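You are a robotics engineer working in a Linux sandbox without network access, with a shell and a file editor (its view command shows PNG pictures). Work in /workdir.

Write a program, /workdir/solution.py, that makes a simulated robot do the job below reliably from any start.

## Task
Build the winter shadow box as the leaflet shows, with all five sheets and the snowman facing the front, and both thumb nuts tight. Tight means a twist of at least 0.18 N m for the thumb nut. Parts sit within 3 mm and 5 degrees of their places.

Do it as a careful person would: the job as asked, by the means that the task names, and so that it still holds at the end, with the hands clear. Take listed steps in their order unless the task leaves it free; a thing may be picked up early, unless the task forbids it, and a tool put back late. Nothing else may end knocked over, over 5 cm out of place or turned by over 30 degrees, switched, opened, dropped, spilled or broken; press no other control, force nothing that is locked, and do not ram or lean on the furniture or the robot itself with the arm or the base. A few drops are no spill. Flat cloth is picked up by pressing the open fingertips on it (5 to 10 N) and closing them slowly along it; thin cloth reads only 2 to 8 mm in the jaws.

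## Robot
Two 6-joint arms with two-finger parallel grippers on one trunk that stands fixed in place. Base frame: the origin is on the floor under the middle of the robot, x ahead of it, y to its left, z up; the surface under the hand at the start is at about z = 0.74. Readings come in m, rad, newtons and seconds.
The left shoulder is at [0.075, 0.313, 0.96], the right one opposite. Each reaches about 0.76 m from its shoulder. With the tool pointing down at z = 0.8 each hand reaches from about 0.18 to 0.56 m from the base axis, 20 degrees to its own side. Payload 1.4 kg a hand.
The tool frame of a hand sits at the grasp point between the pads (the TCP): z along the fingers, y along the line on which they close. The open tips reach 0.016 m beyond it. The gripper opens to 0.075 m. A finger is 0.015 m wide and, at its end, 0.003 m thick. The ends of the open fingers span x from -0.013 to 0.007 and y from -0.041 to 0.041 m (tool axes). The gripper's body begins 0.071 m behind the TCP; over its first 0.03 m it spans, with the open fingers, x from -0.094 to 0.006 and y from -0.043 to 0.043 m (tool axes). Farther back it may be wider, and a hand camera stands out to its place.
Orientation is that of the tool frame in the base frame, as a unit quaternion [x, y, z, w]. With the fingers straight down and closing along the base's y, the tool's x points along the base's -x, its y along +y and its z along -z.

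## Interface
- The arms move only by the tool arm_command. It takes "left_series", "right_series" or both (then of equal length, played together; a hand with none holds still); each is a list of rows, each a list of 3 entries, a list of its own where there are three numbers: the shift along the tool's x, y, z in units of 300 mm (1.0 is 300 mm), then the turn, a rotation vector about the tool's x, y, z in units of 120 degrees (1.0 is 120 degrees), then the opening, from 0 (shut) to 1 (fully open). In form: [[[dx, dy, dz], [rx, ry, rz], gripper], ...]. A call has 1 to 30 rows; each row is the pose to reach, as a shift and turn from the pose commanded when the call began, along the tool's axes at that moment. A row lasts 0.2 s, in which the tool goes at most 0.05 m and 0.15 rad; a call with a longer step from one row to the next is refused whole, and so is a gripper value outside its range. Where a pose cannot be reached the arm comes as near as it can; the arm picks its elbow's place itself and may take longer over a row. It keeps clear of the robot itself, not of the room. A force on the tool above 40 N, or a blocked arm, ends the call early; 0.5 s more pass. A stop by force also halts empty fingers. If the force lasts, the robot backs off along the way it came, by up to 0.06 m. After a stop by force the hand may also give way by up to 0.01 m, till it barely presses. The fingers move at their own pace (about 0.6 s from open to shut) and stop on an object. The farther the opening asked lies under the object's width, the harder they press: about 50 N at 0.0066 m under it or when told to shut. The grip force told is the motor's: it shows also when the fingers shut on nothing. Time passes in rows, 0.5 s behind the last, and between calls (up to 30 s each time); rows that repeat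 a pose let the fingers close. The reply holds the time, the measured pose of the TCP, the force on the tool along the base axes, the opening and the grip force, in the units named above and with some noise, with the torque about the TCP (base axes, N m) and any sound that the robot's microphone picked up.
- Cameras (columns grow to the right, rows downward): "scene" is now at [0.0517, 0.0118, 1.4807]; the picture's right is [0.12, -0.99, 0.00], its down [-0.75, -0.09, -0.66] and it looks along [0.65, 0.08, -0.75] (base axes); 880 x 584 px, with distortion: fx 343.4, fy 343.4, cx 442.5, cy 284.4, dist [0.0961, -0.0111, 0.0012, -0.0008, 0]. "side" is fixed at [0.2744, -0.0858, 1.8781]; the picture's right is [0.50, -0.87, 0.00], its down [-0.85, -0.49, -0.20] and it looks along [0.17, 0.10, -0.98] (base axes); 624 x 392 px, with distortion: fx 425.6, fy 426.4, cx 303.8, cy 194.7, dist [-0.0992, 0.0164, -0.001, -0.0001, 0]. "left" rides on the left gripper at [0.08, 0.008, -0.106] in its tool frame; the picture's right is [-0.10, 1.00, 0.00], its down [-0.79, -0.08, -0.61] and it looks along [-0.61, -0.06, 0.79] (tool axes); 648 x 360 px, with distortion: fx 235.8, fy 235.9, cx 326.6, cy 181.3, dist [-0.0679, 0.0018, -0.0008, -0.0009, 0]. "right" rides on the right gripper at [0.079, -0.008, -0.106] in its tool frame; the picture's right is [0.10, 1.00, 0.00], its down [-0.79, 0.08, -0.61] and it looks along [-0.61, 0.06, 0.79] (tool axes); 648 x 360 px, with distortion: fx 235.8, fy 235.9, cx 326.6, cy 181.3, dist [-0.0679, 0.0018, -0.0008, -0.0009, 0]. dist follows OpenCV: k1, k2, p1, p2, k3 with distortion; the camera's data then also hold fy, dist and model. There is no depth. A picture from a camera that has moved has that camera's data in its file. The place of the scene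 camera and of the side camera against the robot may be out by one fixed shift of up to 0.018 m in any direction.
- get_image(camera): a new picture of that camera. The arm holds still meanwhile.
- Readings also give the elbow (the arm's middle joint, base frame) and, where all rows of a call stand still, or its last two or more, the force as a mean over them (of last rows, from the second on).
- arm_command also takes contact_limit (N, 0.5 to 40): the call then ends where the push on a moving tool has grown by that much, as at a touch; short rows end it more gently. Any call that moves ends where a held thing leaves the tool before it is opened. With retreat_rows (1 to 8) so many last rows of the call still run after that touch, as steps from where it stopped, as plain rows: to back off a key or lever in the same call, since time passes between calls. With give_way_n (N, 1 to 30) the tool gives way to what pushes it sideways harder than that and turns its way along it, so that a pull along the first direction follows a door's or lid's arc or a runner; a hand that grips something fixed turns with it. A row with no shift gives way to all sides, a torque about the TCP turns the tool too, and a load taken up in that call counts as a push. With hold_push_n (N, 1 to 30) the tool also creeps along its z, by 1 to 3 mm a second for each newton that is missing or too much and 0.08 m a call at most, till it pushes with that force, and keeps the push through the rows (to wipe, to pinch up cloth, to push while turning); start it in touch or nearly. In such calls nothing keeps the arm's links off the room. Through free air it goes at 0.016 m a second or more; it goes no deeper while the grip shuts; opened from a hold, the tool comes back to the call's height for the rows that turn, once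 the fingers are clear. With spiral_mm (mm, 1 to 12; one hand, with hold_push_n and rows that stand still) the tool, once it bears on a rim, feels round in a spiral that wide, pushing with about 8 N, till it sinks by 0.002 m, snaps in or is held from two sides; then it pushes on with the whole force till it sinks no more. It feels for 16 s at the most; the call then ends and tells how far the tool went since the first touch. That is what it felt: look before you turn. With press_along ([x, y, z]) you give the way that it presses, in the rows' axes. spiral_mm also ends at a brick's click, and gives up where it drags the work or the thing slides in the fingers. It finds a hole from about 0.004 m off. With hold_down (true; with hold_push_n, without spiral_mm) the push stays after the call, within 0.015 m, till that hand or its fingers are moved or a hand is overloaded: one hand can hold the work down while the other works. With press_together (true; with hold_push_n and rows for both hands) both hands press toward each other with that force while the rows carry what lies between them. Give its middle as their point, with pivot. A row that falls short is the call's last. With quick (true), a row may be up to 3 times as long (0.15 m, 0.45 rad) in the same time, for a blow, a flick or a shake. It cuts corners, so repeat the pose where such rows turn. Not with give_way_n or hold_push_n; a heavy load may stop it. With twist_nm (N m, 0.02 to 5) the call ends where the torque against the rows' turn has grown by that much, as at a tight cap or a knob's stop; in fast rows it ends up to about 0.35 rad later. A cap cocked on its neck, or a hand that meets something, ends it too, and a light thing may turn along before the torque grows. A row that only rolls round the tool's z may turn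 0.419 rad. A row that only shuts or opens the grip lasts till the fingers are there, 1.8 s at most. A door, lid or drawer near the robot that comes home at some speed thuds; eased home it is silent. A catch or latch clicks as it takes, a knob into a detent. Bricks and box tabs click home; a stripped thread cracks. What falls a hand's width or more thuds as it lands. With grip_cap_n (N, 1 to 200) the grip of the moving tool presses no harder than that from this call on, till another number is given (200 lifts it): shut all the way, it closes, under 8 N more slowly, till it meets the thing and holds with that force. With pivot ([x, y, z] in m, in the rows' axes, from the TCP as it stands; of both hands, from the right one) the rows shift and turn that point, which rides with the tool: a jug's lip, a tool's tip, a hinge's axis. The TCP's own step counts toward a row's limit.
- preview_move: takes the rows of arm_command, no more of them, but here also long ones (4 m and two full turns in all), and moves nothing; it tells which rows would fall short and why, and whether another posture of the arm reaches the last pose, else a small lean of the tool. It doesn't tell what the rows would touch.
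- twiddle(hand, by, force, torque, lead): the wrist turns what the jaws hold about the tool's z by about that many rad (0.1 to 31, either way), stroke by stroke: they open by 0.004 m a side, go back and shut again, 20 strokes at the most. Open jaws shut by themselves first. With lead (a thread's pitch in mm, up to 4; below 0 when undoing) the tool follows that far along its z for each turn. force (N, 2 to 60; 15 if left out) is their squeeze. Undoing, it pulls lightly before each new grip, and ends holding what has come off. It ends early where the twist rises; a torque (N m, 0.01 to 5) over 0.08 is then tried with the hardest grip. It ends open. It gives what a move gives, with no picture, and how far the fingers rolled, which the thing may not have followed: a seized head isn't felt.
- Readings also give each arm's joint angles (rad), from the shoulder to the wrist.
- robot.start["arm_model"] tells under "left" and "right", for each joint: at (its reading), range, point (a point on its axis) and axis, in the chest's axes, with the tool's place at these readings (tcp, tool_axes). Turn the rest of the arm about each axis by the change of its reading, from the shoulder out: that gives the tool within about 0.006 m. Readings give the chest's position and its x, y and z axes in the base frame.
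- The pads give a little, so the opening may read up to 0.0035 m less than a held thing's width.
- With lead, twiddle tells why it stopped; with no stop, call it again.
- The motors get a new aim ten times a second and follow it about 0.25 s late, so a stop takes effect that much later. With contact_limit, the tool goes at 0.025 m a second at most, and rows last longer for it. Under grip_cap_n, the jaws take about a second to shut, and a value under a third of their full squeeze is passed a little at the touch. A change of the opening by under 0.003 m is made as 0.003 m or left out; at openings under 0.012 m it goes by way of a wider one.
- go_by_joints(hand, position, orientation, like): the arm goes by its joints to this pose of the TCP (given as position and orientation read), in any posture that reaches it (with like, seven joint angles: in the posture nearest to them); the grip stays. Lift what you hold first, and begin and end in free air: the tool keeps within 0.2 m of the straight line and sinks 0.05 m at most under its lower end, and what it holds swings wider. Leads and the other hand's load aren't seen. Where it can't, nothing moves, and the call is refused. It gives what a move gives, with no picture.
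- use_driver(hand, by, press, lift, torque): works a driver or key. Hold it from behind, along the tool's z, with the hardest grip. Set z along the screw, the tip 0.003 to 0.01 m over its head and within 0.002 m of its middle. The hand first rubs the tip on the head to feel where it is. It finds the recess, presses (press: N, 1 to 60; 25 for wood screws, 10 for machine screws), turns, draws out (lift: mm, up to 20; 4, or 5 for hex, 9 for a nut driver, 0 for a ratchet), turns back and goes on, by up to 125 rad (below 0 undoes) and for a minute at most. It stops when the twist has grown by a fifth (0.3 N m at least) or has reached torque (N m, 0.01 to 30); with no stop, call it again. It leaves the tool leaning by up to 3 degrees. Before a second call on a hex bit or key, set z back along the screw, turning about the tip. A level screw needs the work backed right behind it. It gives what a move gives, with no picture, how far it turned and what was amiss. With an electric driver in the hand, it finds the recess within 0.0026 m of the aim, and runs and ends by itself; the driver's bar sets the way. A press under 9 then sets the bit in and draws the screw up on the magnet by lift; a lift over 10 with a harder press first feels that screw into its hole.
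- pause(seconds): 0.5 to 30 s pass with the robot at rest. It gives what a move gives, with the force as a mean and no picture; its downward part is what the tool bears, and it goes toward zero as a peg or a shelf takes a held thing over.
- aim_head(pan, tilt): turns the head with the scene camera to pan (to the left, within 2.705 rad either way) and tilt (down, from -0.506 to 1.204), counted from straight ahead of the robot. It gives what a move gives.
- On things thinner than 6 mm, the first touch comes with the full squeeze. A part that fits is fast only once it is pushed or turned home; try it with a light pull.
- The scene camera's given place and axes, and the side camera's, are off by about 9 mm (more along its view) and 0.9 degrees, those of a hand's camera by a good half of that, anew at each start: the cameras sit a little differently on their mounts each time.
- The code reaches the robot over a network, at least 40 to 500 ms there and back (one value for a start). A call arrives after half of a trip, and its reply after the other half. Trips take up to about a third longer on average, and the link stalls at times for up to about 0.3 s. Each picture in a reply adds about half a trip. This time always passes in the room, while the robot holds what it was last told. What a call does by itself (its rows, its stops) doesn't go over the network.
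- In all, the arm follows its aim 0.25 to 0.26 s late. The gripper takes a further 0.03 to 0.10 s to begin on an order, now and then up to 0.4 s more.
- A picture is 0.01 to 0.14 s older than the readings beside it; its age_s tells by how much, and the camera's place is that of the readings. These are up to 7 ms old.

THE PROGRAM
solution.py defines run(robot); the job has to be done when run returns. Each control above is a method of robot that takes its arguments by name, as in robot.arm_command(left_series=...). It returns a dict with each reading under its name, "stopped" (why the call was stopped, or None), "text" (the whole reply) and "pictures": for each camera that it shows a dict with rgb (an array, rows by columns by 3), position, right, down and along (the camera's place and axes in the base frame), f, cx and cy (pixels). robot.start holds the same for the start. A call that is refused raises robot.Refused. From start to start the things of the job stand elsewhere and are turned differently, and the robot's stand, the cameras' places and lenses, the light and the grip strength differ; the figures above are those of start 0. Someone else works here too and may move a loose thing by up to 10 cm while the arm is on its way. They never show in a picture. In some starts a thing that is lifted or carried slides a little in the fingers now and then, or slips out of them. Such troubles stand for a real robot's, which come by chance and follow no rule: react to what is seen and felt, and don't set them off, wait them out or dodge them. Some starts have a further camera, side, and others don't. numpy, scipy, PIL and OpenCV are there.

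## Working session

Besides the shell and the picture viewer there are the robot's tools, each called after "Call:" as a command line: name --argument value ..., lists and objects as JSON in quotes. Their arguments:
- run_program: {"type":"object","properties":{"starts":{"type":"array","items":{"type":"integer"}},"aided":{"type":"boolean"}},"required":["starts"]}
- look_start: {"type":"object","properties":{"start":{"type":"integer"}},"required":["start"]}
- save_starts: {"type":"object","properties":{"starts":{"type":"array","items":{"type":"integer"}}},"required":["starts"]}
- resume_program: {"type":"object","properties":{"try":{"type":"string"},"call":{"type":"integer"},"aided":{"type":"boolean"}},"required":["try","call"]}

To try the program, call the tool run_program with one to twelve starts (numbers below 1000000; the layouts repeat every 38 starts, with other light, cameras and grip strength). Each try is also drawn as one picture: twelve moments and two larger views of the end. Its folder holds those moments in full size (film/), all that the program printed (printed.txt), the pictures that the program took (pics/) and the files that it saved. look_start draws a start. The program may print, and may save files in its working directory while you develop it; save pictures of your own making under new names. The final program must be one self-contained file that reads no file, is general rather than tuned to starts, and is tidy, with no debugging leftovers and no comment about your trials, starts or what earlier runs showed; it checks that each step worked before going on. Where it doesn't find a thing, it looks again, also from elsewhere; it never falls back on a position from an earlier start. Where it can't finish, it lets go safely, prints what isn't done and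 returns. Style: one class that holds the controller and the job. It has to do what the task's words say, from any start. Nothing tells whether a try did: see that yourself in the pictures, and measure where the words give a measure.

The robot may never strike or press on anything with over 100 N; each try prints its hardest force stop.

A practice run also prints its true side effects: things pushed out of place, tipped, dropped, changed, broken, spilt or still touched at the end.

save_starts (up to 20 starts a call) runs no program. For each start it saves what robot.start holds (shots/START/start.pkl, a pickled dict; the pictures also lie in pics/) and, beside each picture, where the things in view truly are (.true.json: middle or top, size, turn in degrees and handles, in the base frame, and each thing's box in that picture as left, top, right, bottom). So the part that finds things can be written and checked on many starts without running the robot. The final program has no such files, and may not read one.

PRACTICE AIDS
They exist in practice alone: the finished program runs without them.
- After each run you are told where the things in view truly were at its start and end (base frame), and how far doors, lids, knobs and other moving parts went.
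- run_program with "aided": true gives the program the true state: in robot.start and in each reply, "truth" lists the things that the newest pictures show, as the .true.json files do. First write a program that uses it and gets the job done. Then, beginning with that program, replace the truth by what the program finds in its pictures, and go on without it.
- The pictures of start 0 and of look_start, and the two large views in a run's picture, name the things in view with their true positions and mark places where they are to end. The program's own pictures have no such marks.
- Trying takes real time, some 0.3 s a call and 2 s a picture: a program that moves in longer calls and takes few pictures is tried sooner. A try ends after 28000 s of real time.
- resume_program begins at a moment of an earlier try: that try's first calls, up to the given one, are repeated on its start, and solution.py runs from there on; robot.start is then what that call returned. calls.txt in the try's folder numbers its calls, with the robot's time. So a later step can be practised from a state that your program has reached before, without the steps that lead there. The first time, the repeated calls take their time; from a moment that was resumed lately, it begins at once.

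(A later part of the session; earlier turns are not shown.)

View /workdir/runs/073_start414/film.png

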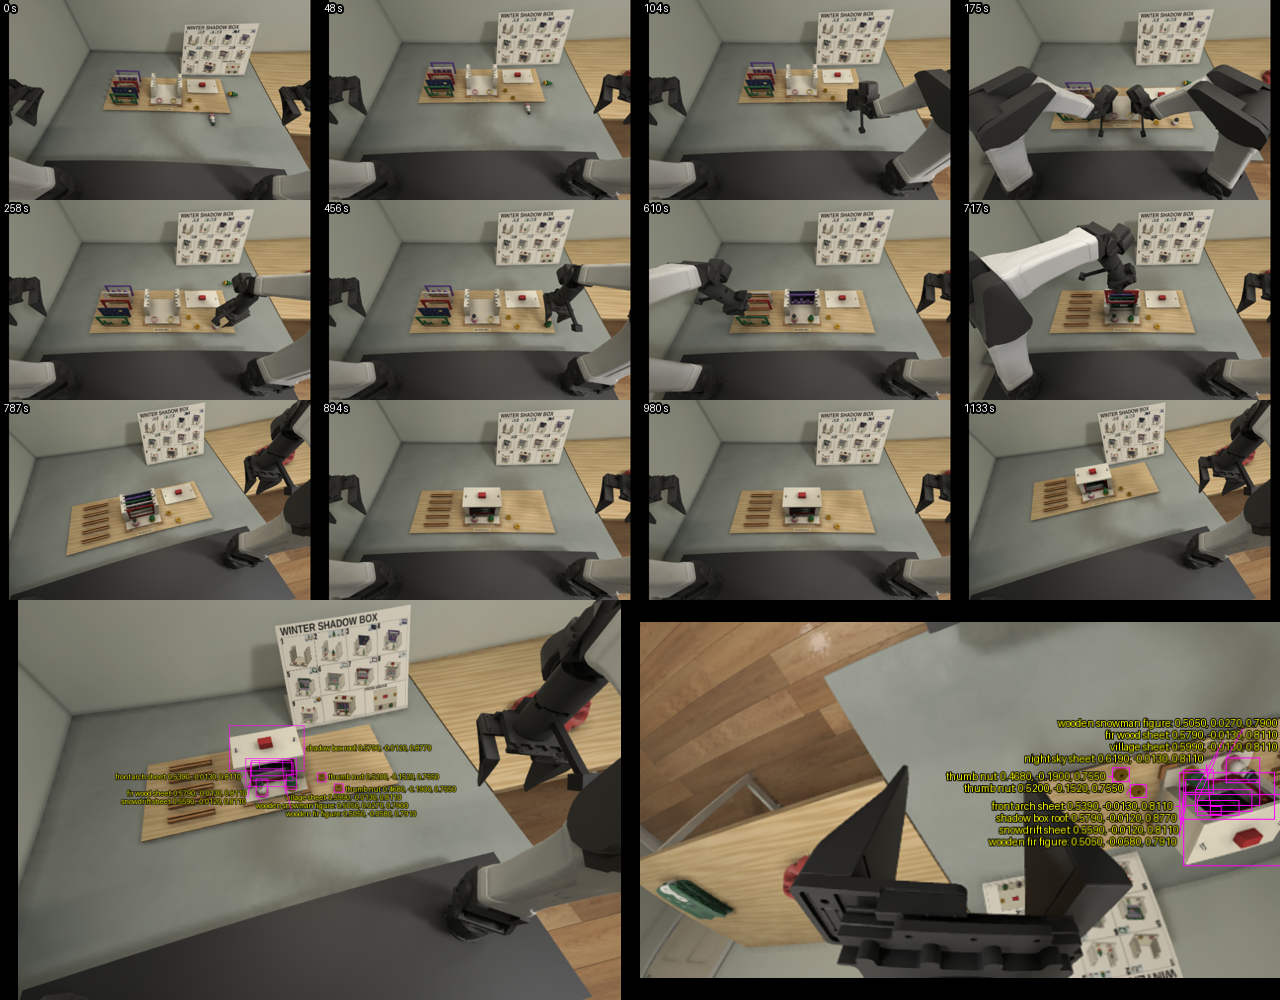

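```bash
cd /workdir && wc -l src/*.py && cat src/e_control.py
```

```text
   246 src/a_head.py
   275 src/b_model.py
   180 src/c_vision.py
   111 src/d_colour.py
   254 src/e_control.py
    73 src/f_look.py
   364 src/g_find.py
   155 src/h_plan.py
   370 src/i_handle.py
   419 src/j_job.py
     4 src/z_run.py
  2451 total

# ---------------------------------------------------------------- the controller and the job

# The calibration holds for each arm: joint offsets, joint play, the shoulder's twist and the camera's twist.
# Behind both arms stand x, y and yaw of the box.
BLOCK = {"left": 0, "right": 24}
ARM_MEAN = np.r_[np.zeros(6), -3e-3, -1.7e-3, -0.5e-3, np.zeros(15)]
ARM_SPREAD = np.r_[0.012, 0.02, 0.02, 0.06, 0.05, 0.03, [0.7e-3] * 6, [0.015] * 3, [0.02] * 3, [0.005] * 3, [0.008] * 3]
MEETING_ZONE = (0.3, -0.14, 0.25), (0.5, 0.14, 0.4)
WORK_X = 0.385
SHEET_LOOKS = (0.38, ((10, 55), (90, 60))), (0.26, ((-10, 45), (50, 78), (110, 50))), (0.22, ((30, 35), (80, 65)))
STROKE_YAWS = np.arange(-180, 181, 4) * DEG


class Trouble(Exception):
    """A step cannot be done from where things are now."""


class Blocked(Trouble):
    """A hand cannot get to where it is wanted."""


class Moved(Trouble):
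    """A thing is not where the plan had it; one that is named has to be searched for."""


class ShadowBoxBuilder:
    def __init__(self, robot):
        self.robot = robot
        self.reading = robot.start
        self.table = 0.74
        self.state = np.r_[ARM_MEAN, ARM_MEAN, 1.0, 0, 0]
        self.doubt = np.diag(np.r_[ARM_SPREAD, ARM_SPREAD, 1e-4, 1e-4, 1e-4] ** 2)
        self.arms = {}
        for hand in SIDE:
            q = self.read_joints(hand)
            self.arms[hand] = SimpleNamespace(
                sent=self.read_tool(hand), sure=True, q=q, play=np.zeros(6), strain=np.zeros(6), lag=LAG.copy(),
                plan=None, jaw=self.opening(hand),
                eye=inv(forward(hand, q)) @ make_view(robot.start["pictures"][hand]).pose)
        self.things, self.racked = {}, {}
        self.done, self.lost, self.tried = [], [], []
        self.face_known = self.roof_known = False
        self.back = math.inf
        self.home_of_box = None
        self.random = np.random.default_rng(0)

    # ------------------------------------------------------------ readings and calibration

    def read_tool(self, hand):
        return pose(self.reading[hand + "_position"],
                    Rotation.from_quat(self.reading[hand + "_orientation"]).as_matrix())

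    def read_joints(self, hand):
        return sharpened(hand, np.delete(self.reading[hand + "_joint angles"], 2), self.read_tool(hand), (5.0, 0.8))

    def opening(self, hand):
        return self.reading[hand + "_opening"]

    def errors(self, hand):
        return self.state[BLOCK[hand]:BLOCK[hand] + 24].reshape(4, 6)

    def mount(self, hand):
        shoulder = pose(SHOULDER * [1, SIDE[hand], 1])
        return shoulder @ twist(self.errors(hand)[2]) @ inv(shoulder)

    def joints(self, hand):
        """The joints' true angles."""
        arm, (offsets, play) = self.arms[hand], self.errors(hand)[:2]
        return arm.q + offsets + sag(hand, arm.q) + play * arm.play

    def tool(self, hand, q=None):
        return self.mount(hand) @ forward(hand, self.joints(hand) if q is None else q)

    def eye(self, hand):
        return self.arms[hand].eye @ twist(self.errors(hand)[3])

    def solve(self, hand, T):
        return inverse(hand, inv(self.mount(hand)) @ T)

    def reserve(self, hand, T):
        """The room that the joints have left at a tool pose; below zero it is out of reach."""
        return slack(self.solve(hand, T) - self.errors(hand)[0]) - 0.03

    @property
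    def box(self):
        return pose((self.state[48], self.state[49], self.table), rz(self.state[50]))

    def learn(self, measure, noise):
        """One step of an iterated Kalman filter; measure() gives the miss and its slope at the present state."""
        before = self.state.copy()
        for _ in range(3):
            miss, slope = measure()
            gain = self.doubt @ slope.T @ np.linalg.inv(slope @ self.doubt @ slope.T + noise)
            self.state = before + gain @ (miss + slope @ (self.state - before))
        print("DBG d2", round(float((m:=miss + slope @ (self.state - before)) @ np.linalg.solve(slope @ self.doubt @ slope.T + noise, m))), end=" ")
        self.doubt = self.doubt - gain @ slope @ self.doubt
        self.doubt = (self.doubt + self.doubt.T) / 2

    def loosen_box(self, shift, turn):
        self.doubt[48:, 48:] += np.diag([shift, shift, turn]) ** 2

    def box_in_camera(self, hand):
        """Where the hand's camera should see the box, and how that twists with the state."""
        first, mount, box = BLOCK[hand], self.mount(hand), self.box
        T, points, axes = skeleton(hand, self.joints(hand))
        camera = mount @ T @ self.eye(hand)
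        slope = np.zeros((6, len(self.state)))
        joints = jacobian(box, apply(mount, points), axes @ mount[:3, :3].T)
        slope[:, first:first + 12] = -np.hstack([joints, joints * self.arms[hand].play])
        for column, frame in ((12, pose(apply(mount, points[0]))), (18, camera)):
            slope[:3, first + column:first + column + 3] = -box[:3, :3].T @ frame[:3, :3]
            slope[:, first + column + 3:first + column + 6] = -jacobian(box, frame[:3, 3], frame[:3, :3].T)
        slope[:2, 48:50], slope[5, 50] = box[:2, :2].T, 1
        return inv(camera) @ box, slope

    # ------------------------------------------------------------ moving

    def note(self, reply):
        self.reading = reply
        for hand, arm in self.arms.items():
            self.follow(arm, self.read_joints(hand))

    @staticmethod
    def follow(arm, q):
        arm.play, arm.q = np.clip(arm.play + (q - arm.q) / PLAY, -1, 1), q

    def send(self, series, **options):
        """Plays poses, given as the readings count them, to the motors. Tells whether all of them ran."""
        rows = {}
        for hand, poses in series.items():
            arm = self.arms[hand]
            steps = [untwist(inv(arm.sent) @ T) for T in poses]
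            rows[hand + "_series"] = [[list(step[:3] / 0.3), list(step[3:] / (120 * DEG)), min(1.0, arm.jaw / JAW)]
                                      for step in steps]
        reply = self.robot.arm_command(**rows, **options)
        self.note(reply)
        for hand, poses in series.items():
            self.arms[hand].sent = poses[-1]
        complete = not reply["stopped"] and "short" not in reply["text"]
        complete or print("DBG stop", reply["stopped"], [l for l in reply["text"].split("\n") if l.split(":")[0] not in reply or "short" in l])
        for hand in series:
            if not (complete and self.arms[hand].sure):
                self.regain(hand)
        for hand in SIDE:
            name = self.held(hand)
            if name and self.opening(hand) < 0.0015:
                self.put(name, self.where(name))
                self.lost.append(name)
                raise Trouble(f"the {name} has slipped out of the fingers")
        return complete

    def regain(self, hand):
        """After a call that ended early, makes the commanded pose a known one again."""
        arm, here = self.arms[hand], self.read_tool(hand)
        arm.sent, arm.strain, arm.sure = here, np.zeros(6), True
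        try:
            self.note(self.robot.go_by_joints(
                hand=hand, position=list(here[:3, 3]), orientation=list(Rotation.from_matrix(here[:3, :3]).as_quat()),
                like=self.reading[hand + "_joint angles"]))
        except self.robot.Refused:
            arm.sure = False

    def commands(self, hand, path, forces=None):
        """Motor angles that carry the joints along a path of true angles in spite of friction and play.

        forces holds for each step the force, in the base frame, that the fingertips are to exert.
        """
        arm = self.arms[hand]
        offsets, play = self.errors(hand)[:2]
        lead = inverse(hand, arm.sent) - arm.q - arm.strain
        push = np.clip(lead / np.where(lead > 0, *arm.lag), -1, 1)
        last, result = self.joints(hand), []
        for k, q in enumerate(path):
            push, last = np.clip(push + (q - last) / 0.002, -1, 1), q
            arm.strain = np.zeros(6)
            if forces is not None:
                T, points, axes = skeleton(hand, q)
                arm.strain = np.cross(axes, apply(T, PINCH) - points) @ forces[k] / STIFFNESS
            lag = np.where(push > 0, *arm.lag) - play
            result.append(q - offsets - sag(hand, q - offsets) + push * lag + arm.strain)
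        return result

    def play_out(self, commands, **options):
        """Sends motor angles for one hand or both, with rows put in between where a step is too long."""
        last = {hand: self.arms[hand].sent for hand in commands}
        series = {hand: [] for hand in commands}
        for row in zip(*commands.values()):
            goals = {hand: forward(hand, np.clip(q, Q_LOW, Q_HIGH)) for hand, q in zip(commands, row)}
            ways = {hand: between(last[hand], goals[hand], 0.047, 0.14) for hand in commands}
            for hand, way in ways.items():
                series[hand] += way + way[-1:] * (max(map(len, ways.values())) - len(way))
            last = goals
        count = max(map(len, series.values()))
        return all(self.send({hand: poses[k:k + 30] for hand, poses in series.items()}, **options)
                   for k in range(0, count, 30))

    def drive(self, paths, forces=None, **options):
        commands = {hand: self.commands(hand, path, forces and forces[hand]) for hand, path in paths.items()}
        for hand, path in paths.items():
            for q in path[:-3]:
                self.follow(self.arms[hand], q - self.errors(hand)[0] - sag(hand, q))
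        done = self.play_out(commands, **options)
        for hand, path in paths.items() if done and not forces else ():
            self.learn_lag(hand, np.diff(path, axis=0)[-4:])
        return done

    def learn_lag(self, hand, steps):
        """Notes how far friction keeps those joints behind that have just made their last steps in one direction."""
        arm = self.arms[hand]
        lead = inverse(hand, arm.sent) - arm.q
        for lag, usual, way in zip(arm.lag, LAG, (1, -1)):
            steady = (way * steps > -1e-4).all(0) & (way * steps.sum(0) > 0.012)
            lag += 0.3 * steady * (np.clip(way * lead, 0.3 * usual, 2.5 * usual) - lag)

    def straight(self, hand, goal, step=0.012, force=None, start=None):
        """Moves the tool in a straight line, towards the end of it pushing with force if that is given."""
        way = between(self.tool(hand) if start is None else start, goal, step, 5 * step)
        way += way[-1:] * (1 if force is None else 3)
        if min(self.reserve(hand, T) for T in way) < -0.06:
            raise Blocked(f"the {hand} hand does not reach {goal[:3, 3].round(3)}")
        shares = np.clip(np.arange(4 - len(way), 4) / 3, 0, 1)
        return self.drive({hand: [self.solve(hand, T) for T in way]},
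                          None if force is None else {hand: np.outer(shares, force)})

    def grip(self, hand, opening, force=200):
        self.arms[hand].jaw = opening
        self.send({hand: [self.arms[hand].sent]}, grip_cap_n=force)
        return self.opening(hand)

    def settle(self, hand, goal, point=PINCH, tolerance=0.7 * MM):
        """Brings a point that rides with the tool over its place at the goal.

        A joint cannot creep, so the wrist's joints step back a little and come again to where they are needed.
        """
        arm, target, bias = self.arms[hand], apply(goal, point), np.zeros(6)
        for _ in range(5):
            here, q = self.tool(hand), self.joints(hand)
            miss = target - apply(here, point)
            if np.linalg.norm(miss[:2]) < tolerance and abs(miss[2]) < 3 * MM:
                return True
            _, points, axes = skeleton(hand, q)
            slope = np.cross(axes, apply(here, point) - points).T
            if np.linalg.norm(miss) > 4 * MM or np.linalg.svd(slope[:2, 3:5])[1][-1] < 0.07:
                self.straight(hand, goal, 0.004, start=shifted(goal, dz=0.008))
                continue
            change = np.zeros(6)
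            change[3:5] = np.linalg.solve(slope[:2, 3:5], miss[:2])
            way = np.where(np.abs(slope[2]) > 0.03, -np.sign(slope[2]), np.sign(change)) * (np.abs(change) > 1e-3)
            there = arm.q + way * (change * way + np.where(way > 0, *arm.lag) + bias)
            back = arm.q + way * (np.minimum(change * way, 0) - np.where(way < 0, *arm.lag) - 0.014)
            self.play_out({hand: [back, back, (back + 2 * there) / 3, there, there]})
            bias += 0.6 * way * np.clip(q + change - self.joints(hand), -0.005, 0.005)
        return False
```

```bash
cd /workdir && cat src/g_find.py
```

```text
    # ------------------------------------------------------------ finding things

    def find_box(self, view):
        """Searches a whole view for the box, by the board's colour and then by the edges."""
        maps, guess = colour_maps(view), pose((0.5, 0.0, self.table))
        for span, count, turn in ((0.3, 31, 0.12), (0.03, 13, 0.025)):
            poses = scatter(guess[:3, 3], span, count, [rz(k * turn) @ guess[:3, :3] for k in range(-5, 6)])
            guess = poses[paint_scores(view, maps, BOX_PAINT, poses).argmax()]
        best = fit_box(view, guess, moved_solids(guess, FRAME_SOLIDS + BOARD_SOLIDS), 0.07)
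        if best.match < 0.55 or best.count < 200:
            return False
        self.state[48:] = *best.pose[:2, 3], heading(best.pose)
        self.doubt[48:], self.doubt[:, 48:] = 0, 0
        self.loosen_box(0.02, 0.03)
        return True

    def ground(self, points, radius, on_roof):
        """The height of what lies under each point; not a number where a step is too near to stand on."""
        x, y = apply(inv(self.box), points)[..., :2].T
        height = np.full(np.shape(x), np.nan if on_roof else 0.0)
        for _, low, high in (ROOF_PLACE,) if on_roof else (BOARD_SOLIDS[0], FRAME_SOLIDS[0]):
            out = np.maximum(np.maximum(low[0] - x, x - high[0]), np.maximum(low[1] - y, y - high[1]))
            height = np.where(out < 0.002, high[2], np.where(out < radius, np.nan, height))
        return self.table + height

    def seek(self, view, part, allowed):
        """Poses at which a part's colours show in a view, the best first; allowed(points) bounds the search."""
        maps, found, spots = colour_maps(view), [], []
        key = next(iter(part.paint))
        middle = np.mean(part.paint[key][:, :3], 0)
        stances = [([np.eye(3)], 0.0)]
        if part.lying:
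            stances.append(([rz(a * DEG) @ ry(part.lying[0]) for a in range(0, 360, 15)], part.lying[1]))
        pixels = peaks(maps[key], 0.004 * view.focus[0] / (view.pose[2, 3] - self.table), 0.08, 60)
        for pixel, on_roof in itertools.product(pixels, {False, "roof" in self.done}):
            spot = at_height(view, pixel, self.table + (ROOF_TOP if on_roof else BOARD_TOP) + middle[2])
            if not allowed(spot[None])[0] or any(np.linalg.norm(spot - other) < 0.015 for other in spots):
                continue
            spots.append(spot)
            for turns, lift in stances:
                poses = np.vstack([scatter(spot - R @ middle, 0.02, 11, [R]) for R in turns])
                for _ in range(2):
                    poses[:, 2, 3] = lift + self.ground(poses[:, :3, 3] + poses[:, :3, 2] * part.waist, 0.008, on_roof)
                    real, poses = np.isfinite(poses[:, 2, 3]), np.nan_to_num(poses)
                    scores = paint_scores(view, maps, part.paint, poses) * (real & allowed(poses[:, :3, 3]))
                    best = poses[scores.argmax()]
                    poses = scatter(best[:3, 3], 0.004, 9, [rz(a * DEG) @ best[:3, :3] for a in (0, -4, 4, -8, 8)])
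                if scores.max() > 0.4:
                    found.append(SimpleNamespace(colour=scores.max(), pose=best))
        return sorted(found, key=lambda hit: -hit.colour)

    def spot(self, view, part, allowed, solids):
        """Like seek, with each pose fitted to the edges and rated by both."""
        hits = self.seek(view, part, allowed)[:6]
        for hit in hits:
            turns = range(0, 180, 12) if part is ROOF else (0,)
            fit = max((self.fit_resting([view], part, hit.pose @ pose(R=rz(a * DEG)), solids) for a in turns),
                      key=lambda fit: fit.match)
            shown = fit.count / len(part.outline(apply(inv(fit.pose), view.pose[:3, 3])))
            hit.pose, hit.match, hit.merit = fit.pose, fit.match, fit.match * hit.colour * min(1.0, 2 * shown)
            hit.shown = shown  # DBG
        return sorted(hits, key=lambda hit: -hit.merit)

    @staticmethod
    def fit_resting(views, part, T, solids):
        """Fits a part that rests on something, and so keeps its height and its stance."""
        up, steps, handicap = 0.0025 if views[0].camera in SIDE else 0.001, (0, -0.003, 0.003), 0.04
        searches = [(9, 7, 5, 3, 2, 2), (5, 4, 3, 2, 2), (2, 2, 2, 2)]
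        if part is ROOF:
            doubt, searches, shifts = [0.004, 0.004, up, 0.005, 0.005, 0.2], [(8, 6, 4, 3, 2, 2)], []
        elif part.sheet:
            doubt, searches, handicap = [0.002, 0.008, up, 0.003, 0.03, 0.01], [(6, 4, 3, 2, 2), (3, 2, 2)], 0.15
            shifts = [pose((x, 0, 0), ry(lean)) for x in steps for lean in (0, -0.08, 0.08)]
        elif lies(T):
            doubt = [up, 0.004, 0.004, 0.2, 0.02, 1e-4]
            shifts = [pose((0, y, z), rx((y - top) / part.height)) for y, top, z in itertools.product(steps, repeat=3)]
        else:
            doubt, shifts = [0.004, 0.004, up, 0.005, 0.005, 1e-4], [pose((x, y, 0)) for x in steps for y in steps]

        def best(starts, searches):
            return max((fit_pose(views, part.outline, start, doubt, solids, part.own, reaches)
                        for start in starts for reaches in searches), key=lambda fit: fit.match)

        fit = best([T], searches)
        if shifts and fit.match < 0.85 and views[0].camera in SIDE:
            other = best([T @ shift for shift in shifts[1:]], searches if part.sheet else [(3, 2, 2)])
            if other.match > fit.match + handicap:
                return other
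        return fit

    def in_reach_zone(self, points):
        """Where loose things may be: on the table in front of the leaflet, but not among the sheets in the rack."""
        x, y, _ = apply(inv(self.box), points).T
        rack = (np.abs(y - RAILS_Y) < 0.09) & (x > RAILS_X[0] - 0.02) & (x < BOARD_HIGH[0])
        return (points[:, 0] > 0.16) & (points[:, 0] < self.back) & (np.abs(y) < 0.6) & ~rack

    def unclaimed(self, name):
        """A test for the places at which a thing may be: not where another thing or a ring is known to be."""
        others = self.things.keys() - {name}
        solids = [piece for other in others for piece in moved_solids(self.where(other), PARTS[other].solids)]
        if name in NUTS:
            solids.append(solid((-20, -20, 0), (20, 20, 30), self.box @ pose(np.r_[RINGS["fir"], 0])))

        def allowed(points):
            good = self.in_reach_zone(points)
            for frame, low, high in solids:
                local = apply(inv(frame), np.c_[points[:, :2], np.full(len(points), frame[2, 3] + 0.004)])
                gap = np.linalg.norm(np.maximum(np.maximum(low - local, local - high), 0), axis=1)
                good &= (gap > 0.006) | (points[:, 2] > apply(frame, [low, high])[:, 2].max() - 0.002)
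            return good

        return allowed

    def overview(self, pan=0.0):
        """A picture from the head, with its pose corrected by the box."""
        if abs(self.reading["head pan, tilt"][0] - pan) + abs(self.reading["head pan, tilt"][1] - 1.0) > 0.03:
            self.note(self.robot.aim_head(pan=pan, tilt=1.0))
        view = self.snap("scene")
        view.anchored = self.sight_box(view)
        return view

    def find_sheets(self, view):
        """Tells the sheets in the rails apart by the colour of their top bars."""
        maps, names, places = colour_maps(view), list(SLOTS), [self.box @ T for T in RAILS]
        shares = np.array([[bar_colours(view, maps, name, T).mean() for T in places] for name in names])
        rails = list(max(itertools.permutations(range(5)), key=lambda order: shares[range(5), order].sum()))
        print("DBG sheets", rails, shares[range(5), rails])
        if shares[range(5), rails].min() < 0.25:
            return False
        for name, rail in zip(names, rails):
            self.put(name, places[rail])
            self.racked[name] = RAILS[rail]
        return True

    def tint(self, view, name):
        """Notes in a view how far it looks and where a sheet's colour shows; white counts only in thin, strange bars."""
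        view.depth = depth_map(view, self.solids(name, fixed=FRAME_SOLIDS))
        view.tint = colour_maps(view)[SHEET_COLOURS[name]]
        if SHEET_COLOURS[name] == "white":
            block = np.ones((int(0.03 * view.focus[0] / (view.pose[2, 3] - self.table)) | 1,) * 2)
            paler, brighter = (cv2.morphologyEx(image, cv2.MORPH_TOPHAT, block)
                               for image in (np.maximum(view.tint, view.covered), view.soft[..., 2]))
            strange = depth_map(view, self.solids(*SLOTS, fixed=FRAME_SOLIDS)) > np.minimum(view.depth, 8)
            view.tint *= np.maximum(ramp(paler, 0.25, 0.6), ramp(brighter, 0.6, 1.4)) * strange

    def locate_sheet(self, name, views, last):
        """The fit of a sheet to some views, searched for in all poses round its last one."""
        part, solids, middle = PARTS[name], self.solids(name), last @ pose(SHEET_MIDDLE)
        stray = 0.005 if self.things[name].hand else 0.07

        def merits_of(middles, share):
            sunk = self.table - (part.borders[0] @ middles[:, 2, :3].T).min(0) - middles[:, 2, 3]
            away = np.linalg.norm(middles[:, :3, 3] - middle[:3, 3], axis=1) / stray
            return sheet_merits(views, part, middles, min(0.45, 0.8 * share)) - ramp(sunk, 0.0, 0.03) - ramp(away, 6, 9)

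        seeds = [pose(self.random.normal(middle[:3, 3], stray) - [0, 0, self.random.uniform(0, 2 * stray)], R)
                 for R in Rotation.random(12000, self.random).as_matrix()]
        seeds += [middle] + [self.box @ T @ pose(SHEET_MIDDLE) for T in RAILS + SEATS[name]]
        T = evolve(merits_of, np.array(seeds), self.random) @ pose(-SHEET_MIDDLE)
        fit = fit_pose(views, part.outline, T, [0.01] * 3 + [0.1] * 3, solids, part.own, (5, 4, 3, 2, 2))

        def likeliness(T):
            print("DBG flip", sum(mark_merit(view, part, T, solids) for view in views), merits_of(T[None] @ pose(SHEET_MIDDLE), 1.0)[0] * 100, np.sum(T[:3, :3] * last[:3, :3]))
            return (sum(mark_merit(view, part, T, solids) for view in views) + 0.3 * np.sum(T[:3, :3] * last[:3, :3])
                    + 30 * merits_of(T[None] @ pose(SHEET_MIDDLE), 1.0)[0])

        fit.pose = max((fit.pose @ pose(SHEET_MIDDLE, flip) @ pose(-SHEET_MIDDLE)
                        for flip in Rotation.create_group("D2").as_matrix()), key=likeliness)
        print("DBG located", name, round(fit.match, 2), fit.count, (inv(self.box) @ fit.pose)[:3, 3] * 1000, self.dbg_error(name, fit.pose))
        return fit

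    def find_sheet(self, name):
        """Finds a sheet however it has fallen or is held out: from well above it first, then from ever closer by."""
        T, holder = self.where(name), self.things[name].hand
        hands, point = [hand for hand in SIDE if hand != holder], apply(T, SHEET_MIDDLE)
        if not holder:
            self.put(name, self.box @ self.racked[name])
            point[2] = self.table + 0.05
        for hand in hands:
            self.park(hand)
        views = [self.overview()]
        for reach, directions in SHEET_LOOKS[bool(holder):]:
            for hand in hands:
                for yaw, elevation in directions:
                    with contextlib.suppress(Blocked):
                        views.append(self.look_at(hand, point, -SIDE[hand] * yaw * DEG, elevation * DEG, reach, PARTS))
                        self.sight_box(views[-1])
                self.park(hand)
            for view in views:
                self.tint(view, name)
            fit = self.locate_sheet(name, views, T)
            if fit.match > 0.45 and fit.count > 100:
                self.put(name, fit.pose, holder)
                point = apply(fit.pose, SHEET_MIDDLE)
                if reach < 0.3:
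                    return
        self.put(name, T, holder)
        raise Trouble(f"the {name} sheet cannot be made out")

    def find_in(self, view, name):
        """Looks for a loose thing anywhere in a view, and notes its place if it shows clearly."""
        hits = self.spot(view, PARTS[name], self.unclaimed(name), self.solids(name))
        print("DBG find", name, view.camera, [(round(h.colour,2), round(h.match,2), round(h.shown,2), lies(h.pose)) for h in hits[:3]])
        if name in NUTS and name in self.things:
            hits.sort(key=lambda hit: (hit.merit < 0.6, np.linalg.norm(hit.pose[:3, 3] - self.where(name)[:3, 3])))
        if not hits or hits[0].merit < (0.34 if name in FIGURES else 0.6):
            return False
        self.put(name, hits[0].pose)
        if name == "snowman":
            self.face_known = False
        return True

    def find(self, *names):
        """Finds these things and all lost ones: from the head, then with the hands parked, then with their cameras."""
        self.lost += [name for name in names if name not in self.lost]
        for name in SLOTS.keys() & self.lost:
            self.find_sheet(name)
            self.lost.remove(name)

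        def search(view):
            self.lost = [name for name in self.lost if not self.find_in(view, name)]
            return not self.lost

        if not self.lost or search(self.overview()):
            return
        for hand in SIDE:
            self.park(hand)
        if search(self.overview(-0.25)):
            return
        for hand, y, turn in (("right", -0.2, 0), ("right", -0.16, 40), ("right", -0.42, 0), ("left", 0.05, -30),
                              ("left", 0.25, 0)):
            view = self.look_at(hand, apply(self.box, (-0.06, y, 0.03)), turn * DEG, 65 * DEG, 0.3)
            self.sight_box(view)
            self.park(hand)
            if search(view):
                return
        raise Trouble(f"the {self.lost[0]} is nowhere to be seen")

    def refit(self, name, view):
        """Corrects a resting thing's pose by a close view. Tells whether it still is about where it was."""
        part, T, solids = PARTS[name], self.where(name), self.solids(name)
        fit = self.fit_resting([view], part, T, solids)
        if fit.match < 0.75 and not part.sheet:
            free = self.unclaimed(name)
            hits = self.spot(view, part, lambda at: free(at) & (np.linalg.norm(at - T[:3, 3], axis=1) < 0.06), solids)
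            if hits and hits[0].match > fit.match + 0.03:
                fit = SimpleNamespace(pose=closest_twin(part, hits[0].pose, T), match=hits[0].match, count=fit.count)
        print("DBG refit", name, round(fit.match,2), fit.count, (fit.pose[:3,3]-T[:3,3])*1000, self.dbg_error(name, fit.pose))
        painted = name in FIGURES and paint_scores(view, colour_maps(view), part.paint, fit.pose[None])[0] > 0.55
        if fit.match < (0.45 if painted else 0.6) or fit.count < (15 if part.sheet else 25):
            return False
        upright = not part.sheet or fit.pose[2, 2] > 0.99
        self.put(name, self.grounded(part, fit.pose, view.pose[:3, 3]) if upright else fit.pose, self.things[name].hand)
        return True

    def grounded(self, part, T, eye, heights=(0.0, BOARD_TOP, FLOOR_TOP, WALL_TOP, ROOF_TOP, THREAD_TOP)):
        """T moved along the line of sight to the nearest height at which the part can rest."""
        lift = part.lying[1] if part.lying and lies(T) else 0.0
        drop = min(self.table + lift + np.array(heights) - T[2, 3], key=abs)
        sight = apply(T, (0, 0, part.waist)) - eye
        return pose(sight * drop / sight[2]) @ T if abs(drop) < 0.0045 and unit(sight)[2] < -0.3 else T

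    def refit_held(self, name, *views, resting=False):
        """Corrects the pose of a held thing, which may have slid or turned between the pads.

        One view hardly tells how far off a nut is. While it rests on something, its height settles that;
        in the air it is taken to stay as it is, or else to have slid downward.
        """
        part, T, hand = PARTS[name], self.where(name), self.things[name].hand
        tool, solids = self.tool(hand), self.solids(name)
        pinch = pose(apply(tool, PINCH), rz(heading(tool, 1) - math.pi / 2))
        back, shifts = inv(pinch) @ T, [np.zeros(3)]
        if part is NUT:
            doubt = [0.003 if resting else 0.0006, 0.001, 0.0002 if resting else 0.003, 0.03, 0.1, 0.03]
        elif name in FIGURES:
            doubt, sight = [0.005, 0.001, 0.005, 0.03, 0.1, 0.03], unit(apply(inv(pinch), views[0].pose[:3, 3]))
            shifts += [0.005 * sight, -0.005 * sight]
        else:
            doubt = [0.003, 0.001, 0.003, 0.01, 0.1, 0.01]

        def outline(eye):
            return moved(back, part.outline(apply(inv(back), eye)))

        def merit(fit):
            change = untwist(inv(pinch) @ fit.pose)
            return fit.match - 0.3 * abs(change[4]) - 2 * abs(change[0])

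        def best(shifts):
            return max((fit_pose(views, outline, pinch @ pose(shift, ry(turn)), doubt, solids,
                                 moved_solids(back, part.own), reaches)
                        for shift in shifts for turn in (0, -0.1, 0.1, -0.25, 0.25)
                        for reaches in ((8, 6, 4, 3, 2, 2), (3, 2, 2))), key=merit)

        fit = best(shifts)
        if part.sheet and fit.match < 0.8:
            fit = max(fit, best([(x * MM, 0, 0) for x in (-36, -18, 18, 36)]), key=merit)
        if part is NUT and fit.match < 0.8 and not resting:
            fit = max(fit, best([(x * MM, 0, z * MM) for x in (-3, 0, 3) for z in (-4, -8)]), key=merit)
        change = untwist(inv(pinch) @ fit.pose)
        print("DBG held", name, "resting" if resting else "", round(fit.match,2), fit.count, change*1000, self.dbg_error(name, fit.pose @ back))
        if fit.match < 0.6 or fit.count < 20:
            return False
        if part is not NUT or resting or np.linalg.norm(change * [1, 1, 1, 0, 0.02, 0]) > 0.0015:
            self.put(name, fit.pose @ back, hand)
        return True

    def read_face(self, view, span=100 * DEG):
        """Turns the snowman's noted pose to where it faces, if its face shows within span of the camera's bearing."""
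        T = self.where("snowman")
        eye = apply(inv(T), view.pose[:3, 3])
        turns = math.atan2(eye[1], eye[0]) + np.arange(-span, span, DEG)
        red, green, blue = np.log(cv2.GaussianBlur(view.rgb.astype(np.float32), (0, 0), 0.7) + 10).transpose(2, 0, 1)
        disc = cv2.getStructuringElement(cv2.MORPH_ELLIPSE, (int(0.006 * view.focus[0] / np.linalg.norm(eye)) | 1,) * 2)
        merit = 1.0
        for dots, image, shares, least in ((NOSE, red - blue, [0.25] * 4, 0.0),
                                           (BUTTONS_AND_EYES, -green, [0.5, 0.5, 0.15, 0.15], 0.03)):
            points = np.vstack([dots @ rz(turn).T for turn in turns])
            shown = ~SNOWMAN.hidden(points * [1.05, 1.05, 1], eye) & in_sight(view, apply(T, points))
            pixels = project(view, apply(T, points)).astype(np.float32)
            values = cv2.remap(cv2.morphologyEx(image, cv2.MORPH_TOPHAT, disc), pixels[None], None, cv2.INTER_CUBIC)
            merit = merit * np.sqrt(least + (values[0].clip(0) * shown).reshape(len(turns), -1) @ shares)
        print("DBG face", merit.max().round(2), round(turns[merit.argmax()] / DEG))
        if merit.max() < 0.11:
            return False
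        peak = np.maximum(merit - 0.6 * merit.max(), 0) * (np.abs(turns - turns[merit.argmax()]) < 20 * DEG)
        self.put("snowman", T @ pose(R=rz(np.average(turns, weights=peak))))
        self.face_known = True
        print("DBG face turn", self.dbg_error("snowman"))
        return True

    def close_view(self, name, yaw=None, elevation=55 * DEG, reach=0.17):
        """A picture of a thing from close by, taken with the nearer hand."""
        point = apply(self.where(name), (0, 0, PARTS[name].waist))
        hand = "left" if point[1] > 0.1 else "right"
        self.park(OTHER[hand])
        if yaw is None:
            yaw = math.atan2(point[1] - SIDE[hand] * SHOULDER[1], point[0])
        view = self.look_at(hand, point, yaw, elevation, reach, (name,))
        self.sight_box(view)
        return view

    def inspect(self, name, *viewpoint):
        """Looks at a thing from close by. Tells whether it was where it should be."""
        view = self.close_view(name, *viewpoint)
        found = self.refit(name, view)
        if found and name == "snowman" and not lies(self.where(name)):
            self.read_face(view)
        return found

    def examine(self, name):
        """Makes sure of a loose thing's pose. A snowman whose face shows from no side is turned away from the robot."""
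        faceless = 0
        for yaw in (None, 70 * DEG, -70 * DEG, 105 * DEG, -105 * DEG):
            if not self.inspect(name, yaw):
                self.find(name)
            elif name != "snowman" or self.face_known or lies(self.where(name)):
                return
            else:
                faceless += 1
        if faceless < 3 or lies(self.where(name)):
            raise Trouble(f"the {name} cannot be made out")
        self.put(name, pose(self.where(name)[:3, 3]))
        self.face_known = True
```

```bash
cd /workdir && cat src/h_plan.py src/f_look.py
```

```text
    # ------------------------------------------------------------ planning

    def where(self, name):
        thing = self.things[name]
        return (self.box if thing.hand is None else self.tool(thing.hand)) @ thing.pose

    def put(self, name, T, hand=None):
        """Notes where a thing is: against the box, or against the hand that holds it."""
        self.things[name] = SimpleNamespace(pose=inv(self.box if hand is None else self.tool(hand)) @ T, hand=hand)

    def held(self, hand):
        return next((name for name, thing in self.things.items() if thing.hand == hand), None)

    def solids(self, *skipped, fixed=(*FRAME_SOLIDS, *BOARD_SOLIDS)):
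        """The box, the board and all known things."""
        solids = moved_solids(self.box, fixed)
        for name in self.things.keys() - set(skipped):
            solids += moved_solids(self.where(name), PARTS[name].solids)
        return solids

    def obstacles(self, *skipped):
        """The solids, the studs and rings, the table, the robot's chest, and the zone in which the leaflet stands."""
        fittings = [solid((x - r, y - r, 0), (x + r, y + r, top), self.box, 1) for places, r, top in
                    ((STUDS, 0.003, STUD_TOP), (RINGS.values(), 0.016, RING_TOP)) for x, y in places]
        return self.solids(*skipped) + fittings + BODY + [
            solid((-1, -1, 0), (2, 1, self.table), scale=1),
            solid((min(self.back, 1), -1, 0), (2, 1, self.table + 0.3), scale=1)]

    def arm_solids(self, hand, q=None):
        """An arm's forearm and hand, with some room round them."""
        T, joints, _ = skeleton(hand, self.joints(hand) if q is None else q)
        forearm = [solid((-45,) * 3, (45,) * 3, pose(p)) for p in np.linspace(joints[2], joints[3], 4)]
        blocks = hand_blocks(hand, self.opening(hand) if q is None else 0.03)
        return moved_solids(self.mount(hand), forearm + [(T, b.min(0) - 0.006, b.max(0) + 0.006) for b in blocks])

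    def surroundings(self, hand):
        """All that a hand must keep clear of, with the other arm as it stands."""
        return self.obstacles(self.held(hand)) + self.arm_solids(OTHER[hand])

    def clearance(self, hand, q, opening, solids, load=None):
        """The gap that the arm leaves at true joint angles q; load holds points that ride with the tool."""
        T, joints, _ = skeleton(hand, q)
        points, room = hand_points(hand, round(opening / MM))
        if load is not None:
            points, room = np.vstack([points, load]), np.r_[room, np.zeros(len(load))]
        links = np.vstack([np.linspace(joints[2], joints[3], 5), joints[4]])
        points, room = apply(self.mount(hand), np.vstack([apply(T, points), links])), np.r_[room, [0.045] * 6]
        solids = near(points[:-3] if joints[3, 2] > 0.95 else points, solids, 0.03)
        return min(0.03, distance(points, room, solids)) if solids else 0.03

    def load(self, hand):
        name = self.held(hand)
        return name and solid_points(moved_solids(self.things[name].pose, PARTS[name].solids))

    def room_at(self, hand, poses, opening, solids):
        """The least of the clearances at some tool poses; far below zero if one is out of reach."""
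        if min(self.reserve(hand, T) for T in poses) < 0:
            return -1.0
        return min(self.clearance(hand, self.solve(hand, T), opening, solids) for T in poses)

    def within_reach(self, hand, T):
        """T, with the fingers leaning ahead as far as the wrist needs to get there."""
        pinch = apply(T, PINCH)
        across = unit(np.cross(pinch - SHOULDER * [1, SIDE[hand], 1], [0, 0, 1]))
        poses = [pose(pinch, rotv(lean * DEG * across) @ T[:3, :3]) @ pose(-PINCH) for lean in range(0, 26, 2)]
        return next((T for T in poses if self.reserve(hand, T) > 0.03), poses[-1])

    def leg(self, hand, a, b, straight, shares):
        """Joint angles at some shares of the way from a to b, going by the joints or on a straight line."""
        if not straight:
            return [a + (b - a) * share for share in shares]
        A, B = forward(hand, a), forward(hand, b)
        shift, spin = B[:3, 3] - A[:3, 3], logm(A[:3, :3].T @ B[:3, :3])
        return [inverse(hand, pose(A[:3, 3] + share * shift, A[:3, :3] @ rotv(share * spin))) for share in shares]

    def route(self, hand, goal, margin):
        """The legs of a way to a tool pose that keeps a margin wherever its ends allow it."""
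        solids, load, opening = self.surroundings(hand), self.load(hand), self.opening(hand)
        first, last = self.joints(hand), self.solve(hand, goal)
        ends = [(q, self.clearance(hand, q, opening, solids, load)) for q in (first, last)]

        def free(a, b, straight=False):
            for q in self.leg(hand, a, b, straight, np.linspace(0, 1, 2 + int(length(a, b) / 0.012))):
                needed = min(gap - 0.002 + (0.0 if straight else 0.15 * length(q, end)) for end, gap in ends)
                if self.clearance(hand, q, opening, solids, load) < min(margin, needed):
                    return False
            return True

        def exits(q):
            T = self.tool(hand, q)
            poses = [shifted(T, dz=up) @ pose((0, 0, -back)) for up, back in
                     ((0.04, 0), (0, 0.05), (0.04, 0.04), (0.08, 0), (0.06, 0.1), (0.14, 0), (0.13, 0.08))]
            ways = [self.solve(hand, T) for T in poses if self.reserve(hand, T) > 0]
            return [q] + [way for way in ways if free(q, way, True)]

        if free(first, last):
            return [(first, last, False)]
        outs, ins = exits(first), exits(last)
        for a, b in sorted(itertools.product(outs, ins), key=lambda pair: length(first, *pair, last)):
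            if free(a, b):
                return [(first, a, True), (a, b, False), (b, last, True)]
        vias = [(first + last) / 2 + self.random.normal([0, -0.35, -0.1, 0, 0, 0], 0.3) for _ in range(40)]
        for via in sorted(vias, key=lambda via: length(first, via, last)) + [self.solve(hand, self.home(hand))]:
            if slack(via) > 0.1 and self.clearance(hand, via, opening, solids, load) > margin:
                a, b = (next((q for q in side[::-1][:4] if free(q, via)), None) for side in (outs, ins))
                if a is not None and b is not None:
                    return [(first, a, True), (a, via, False), (via, b, False), (b, last, True)]
        return None

    def travel(self, hand, goal):
        """Moves a hand through free air to a pose."""
        for _ in range(3):
            legs = self.route(hand, goal, 0.018) or self.route(hand, goal, 0.007)
            if not legs:
                break
            pace, path = 0.03 if self.held(hand) else 0.05, [legs[0][0]]
            for a, b, straight in (leg for leg in legs if length(*leg[:2]) > 0):
                count = 2 + int(max(length(a, b) * (1.6 if straight else 1.0), np.abs(b - a).max() / 2) / pace)
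                path += self.leg(hand, a, b, straight, eased(count))
            if self.drive({hand: path[1:] + path[-1:]}):
                return
            aside = self.solve(hand, shifted(self.tool(hand), 0.01, 0.02 * SIDE[hand], 0.02))
            if self.clearance(hand, aside, self.opening(hand), self.surroundings(hand), self.load(hand)) > 0.007:
                self.drive({hand: [aside] * 2})
        raise Blocked(f"the {hand} hand finds no free way to {goal[:3, 3].round(3)}")

    def home(self, hand):
        return pose((0.24, 0.42 * SIDE[hand], self.table + 0.27), aim(0.4 * SIDE[hand]))

    def park(self, hand):
        if np.linalg.norm(self.tool(hand)[:3, 3] - self.home(hand)[:3, 3]) > 0.03:
            self.travel(hand, self.home(hand))

    def viewpoint(self, hand, point, yaw, elevation, reach, below=12 * DEG):
        """A tool pose from which the camera sees a point from that direction, below the middle of its picture."""
        R = aim(yaw, 90 * DEG - elevation - 37.7 * DEG + below)
        sight = rz(yaw) @ [math.cos(elevation), 0, -math.sin(elevation)]
        return pose(point - reach * sight - R @ self.eye(hand)[:3, 3], R)

    def look_at(self, hand, point, yaw=0.0, elevation=55 * DEG, reach=0.19, skipped=()):
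        """Brings a hand's camera as near to the wished viewpoint as is free, and looks through the open fingers."""
        solids, screens = self.surroundings(hand), self.solids(*skipped)
        choices = itertools.product(np.arange(-6, 7) * 20 * DEG, np.array([0, -12, 12, -24, 24]) * DEG,
                                    (0, 0.04, 0.09, 0.15))
        for turn, rise, back in sorted(choices, key=lambda c: abs(c[0]) + 1.5 * abs(c[1]) + 6 * c[2]):
            T = self.viewpoint(hand, point, yaw + turn, elevation + rise, reach + back)
            if self.room_at(hand, [T], JAW, solids) > 0.02:
                sight = np.linspace(point, (T @ self.eye(hand))[:3, 3], 30)[2:]
                if distance(sight, 0.0, screens) > 0.004:
                    self.travel(hand, T)
                    if self.arms[hand].jaw < JAW:
                        self.grip(hand, JAW)
                    return self.snap(hand)
        raise Blocked(f"the {hand} hand cannot look at {point.round(3)}")

    # ------------------------------------------------------------ looking

    def mark_robot(self, view):
        view.covered[:] = 0
        for hand in SIDE:
            T, own = self.tool(hand), hand == view.camera
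            for block in hand_blocks(hand, self.opening(hand))[:9 if own else None]:
                cover(view, apply(T, spread(block, 0.03)), 3 if own else 5)
            if not own:
                joints = apply(self.mount(hand), skeleton(hand, self.joints(hand))[1])
                cube = 0.04 * np.array(list(itertools.product((-1, 1), repeat=3)))
                for a, b in zip(joints[1:4], joints[2:5]):
                    cover(view, np.vstack([a + cube, b + cube]), 2)

    def snap(self, camera):
        """A view, taken once the arm is steady, whose pose is calibrated and in which the robot's parts are marked."""
        for _ in range(4):
            view = make_view(self.robot.get_image(camera=camera)["pictures"][camera])
            view.camera = camera
            if camera not in SIDE:
                break
            arm, before = self.arms[camera], self.tool(camera)
            self.follow(arm, sharpened(camera, arm.q, view.pose @ inv(arm.eye), (12.0, 6.0)))
            view.pose = self.tool(camera) @ self.eye(camera)
            if np.linalg.norm(self.tool(camera)[:3, 3] - before[:3, 3]) < 0.0015:
                break
        self.mark_robot(view)
        return view

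    def calibrate_eye(self, hand):
        """Finds how the camera sits on its hand, from the outline of the open fingers."""
        view, outline = self.snap(hand), finger_outline(self.opening(hand))
        view.covered[:] = 0
        tool = self.tool(hand)
        fits = [fit_pose([view], lambda eye: outline, tool @ pose(np.array(shift) * 4 * MM), [0.012] * 3 + [0.02] * 3,
                         reaches=(10, 7, 5, 3, 2, 2)) for shift in itertools.product((-1, 1), repeat=3)]
        best = max(fits, key=lambda fit: fit.match)
        if best.match < 0.8:
            return False
        seen = inv(view.pose) @ best.pose

        def measure():
            eye, slope = self.eye(hand), np.zeros((6, len(self.state)))
            slope[:3, BLOCK[hand] + 18:BLOCK[hand] + 21] = -eye[:3, :3]
            slope[:, BLOCK[hand] + 21:BLOCK[hand] + 24] = -jacobian(np.eye(4), eye[:3, 3], eye[:3, :3].T)
            return untwist(eye @ seen), slope

        self.learn(measure, 3 * np.linalg.inv(best.information + np.eye(6)))
        return True

    def sight_box(self, view, search=False):
        """Finds the box in a view and corrects the view's pose by it; a hand's view also teaches the calibration."""
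        box, solids, roof = self.box, self.solids(), self.things["roof"].pose if self.roof_known else None
        span = 0.07 if view.camera not in SIDE else 0.15 if search else 0.0
        fit = fit_box(view, box, solids, span, roof)
        if not span and fit.match < 0.74 and fit.count >= 90:
            fit = max(fit, fit_box(view, box, solids, 0.03, roof), key=lambda fit: fit.match)
        print('DBG sight', view.camera, span, round(fit.match,2), fit.count, untwist(inv(box) @ fit.pose)*1000)
        if fit.count < 90 or fit.match < (0.74 if roof is None else 0.68 if span else 0.58):
            return False
        seen = inv(view.pose) @ fit.pose
        view.pose = box @ inv(seen)
        if view.camera in SIDE:
            def measure():
                expected, slope = self.box_in_camera(view.camera)
                return untwist(inv(expected) @ seen), slope

            self.loosen_box(0.2 * MM, 0.5e-3)
            noise = 2 * np.linalg.inv(fit.information + np.eye(6)) + np.diag([0.5 * MM] * 3 + [0.002] * 3) ** 2
            self.learn(measure, noise)
            view.pose = self.box @ inv(seen)
        return True
```

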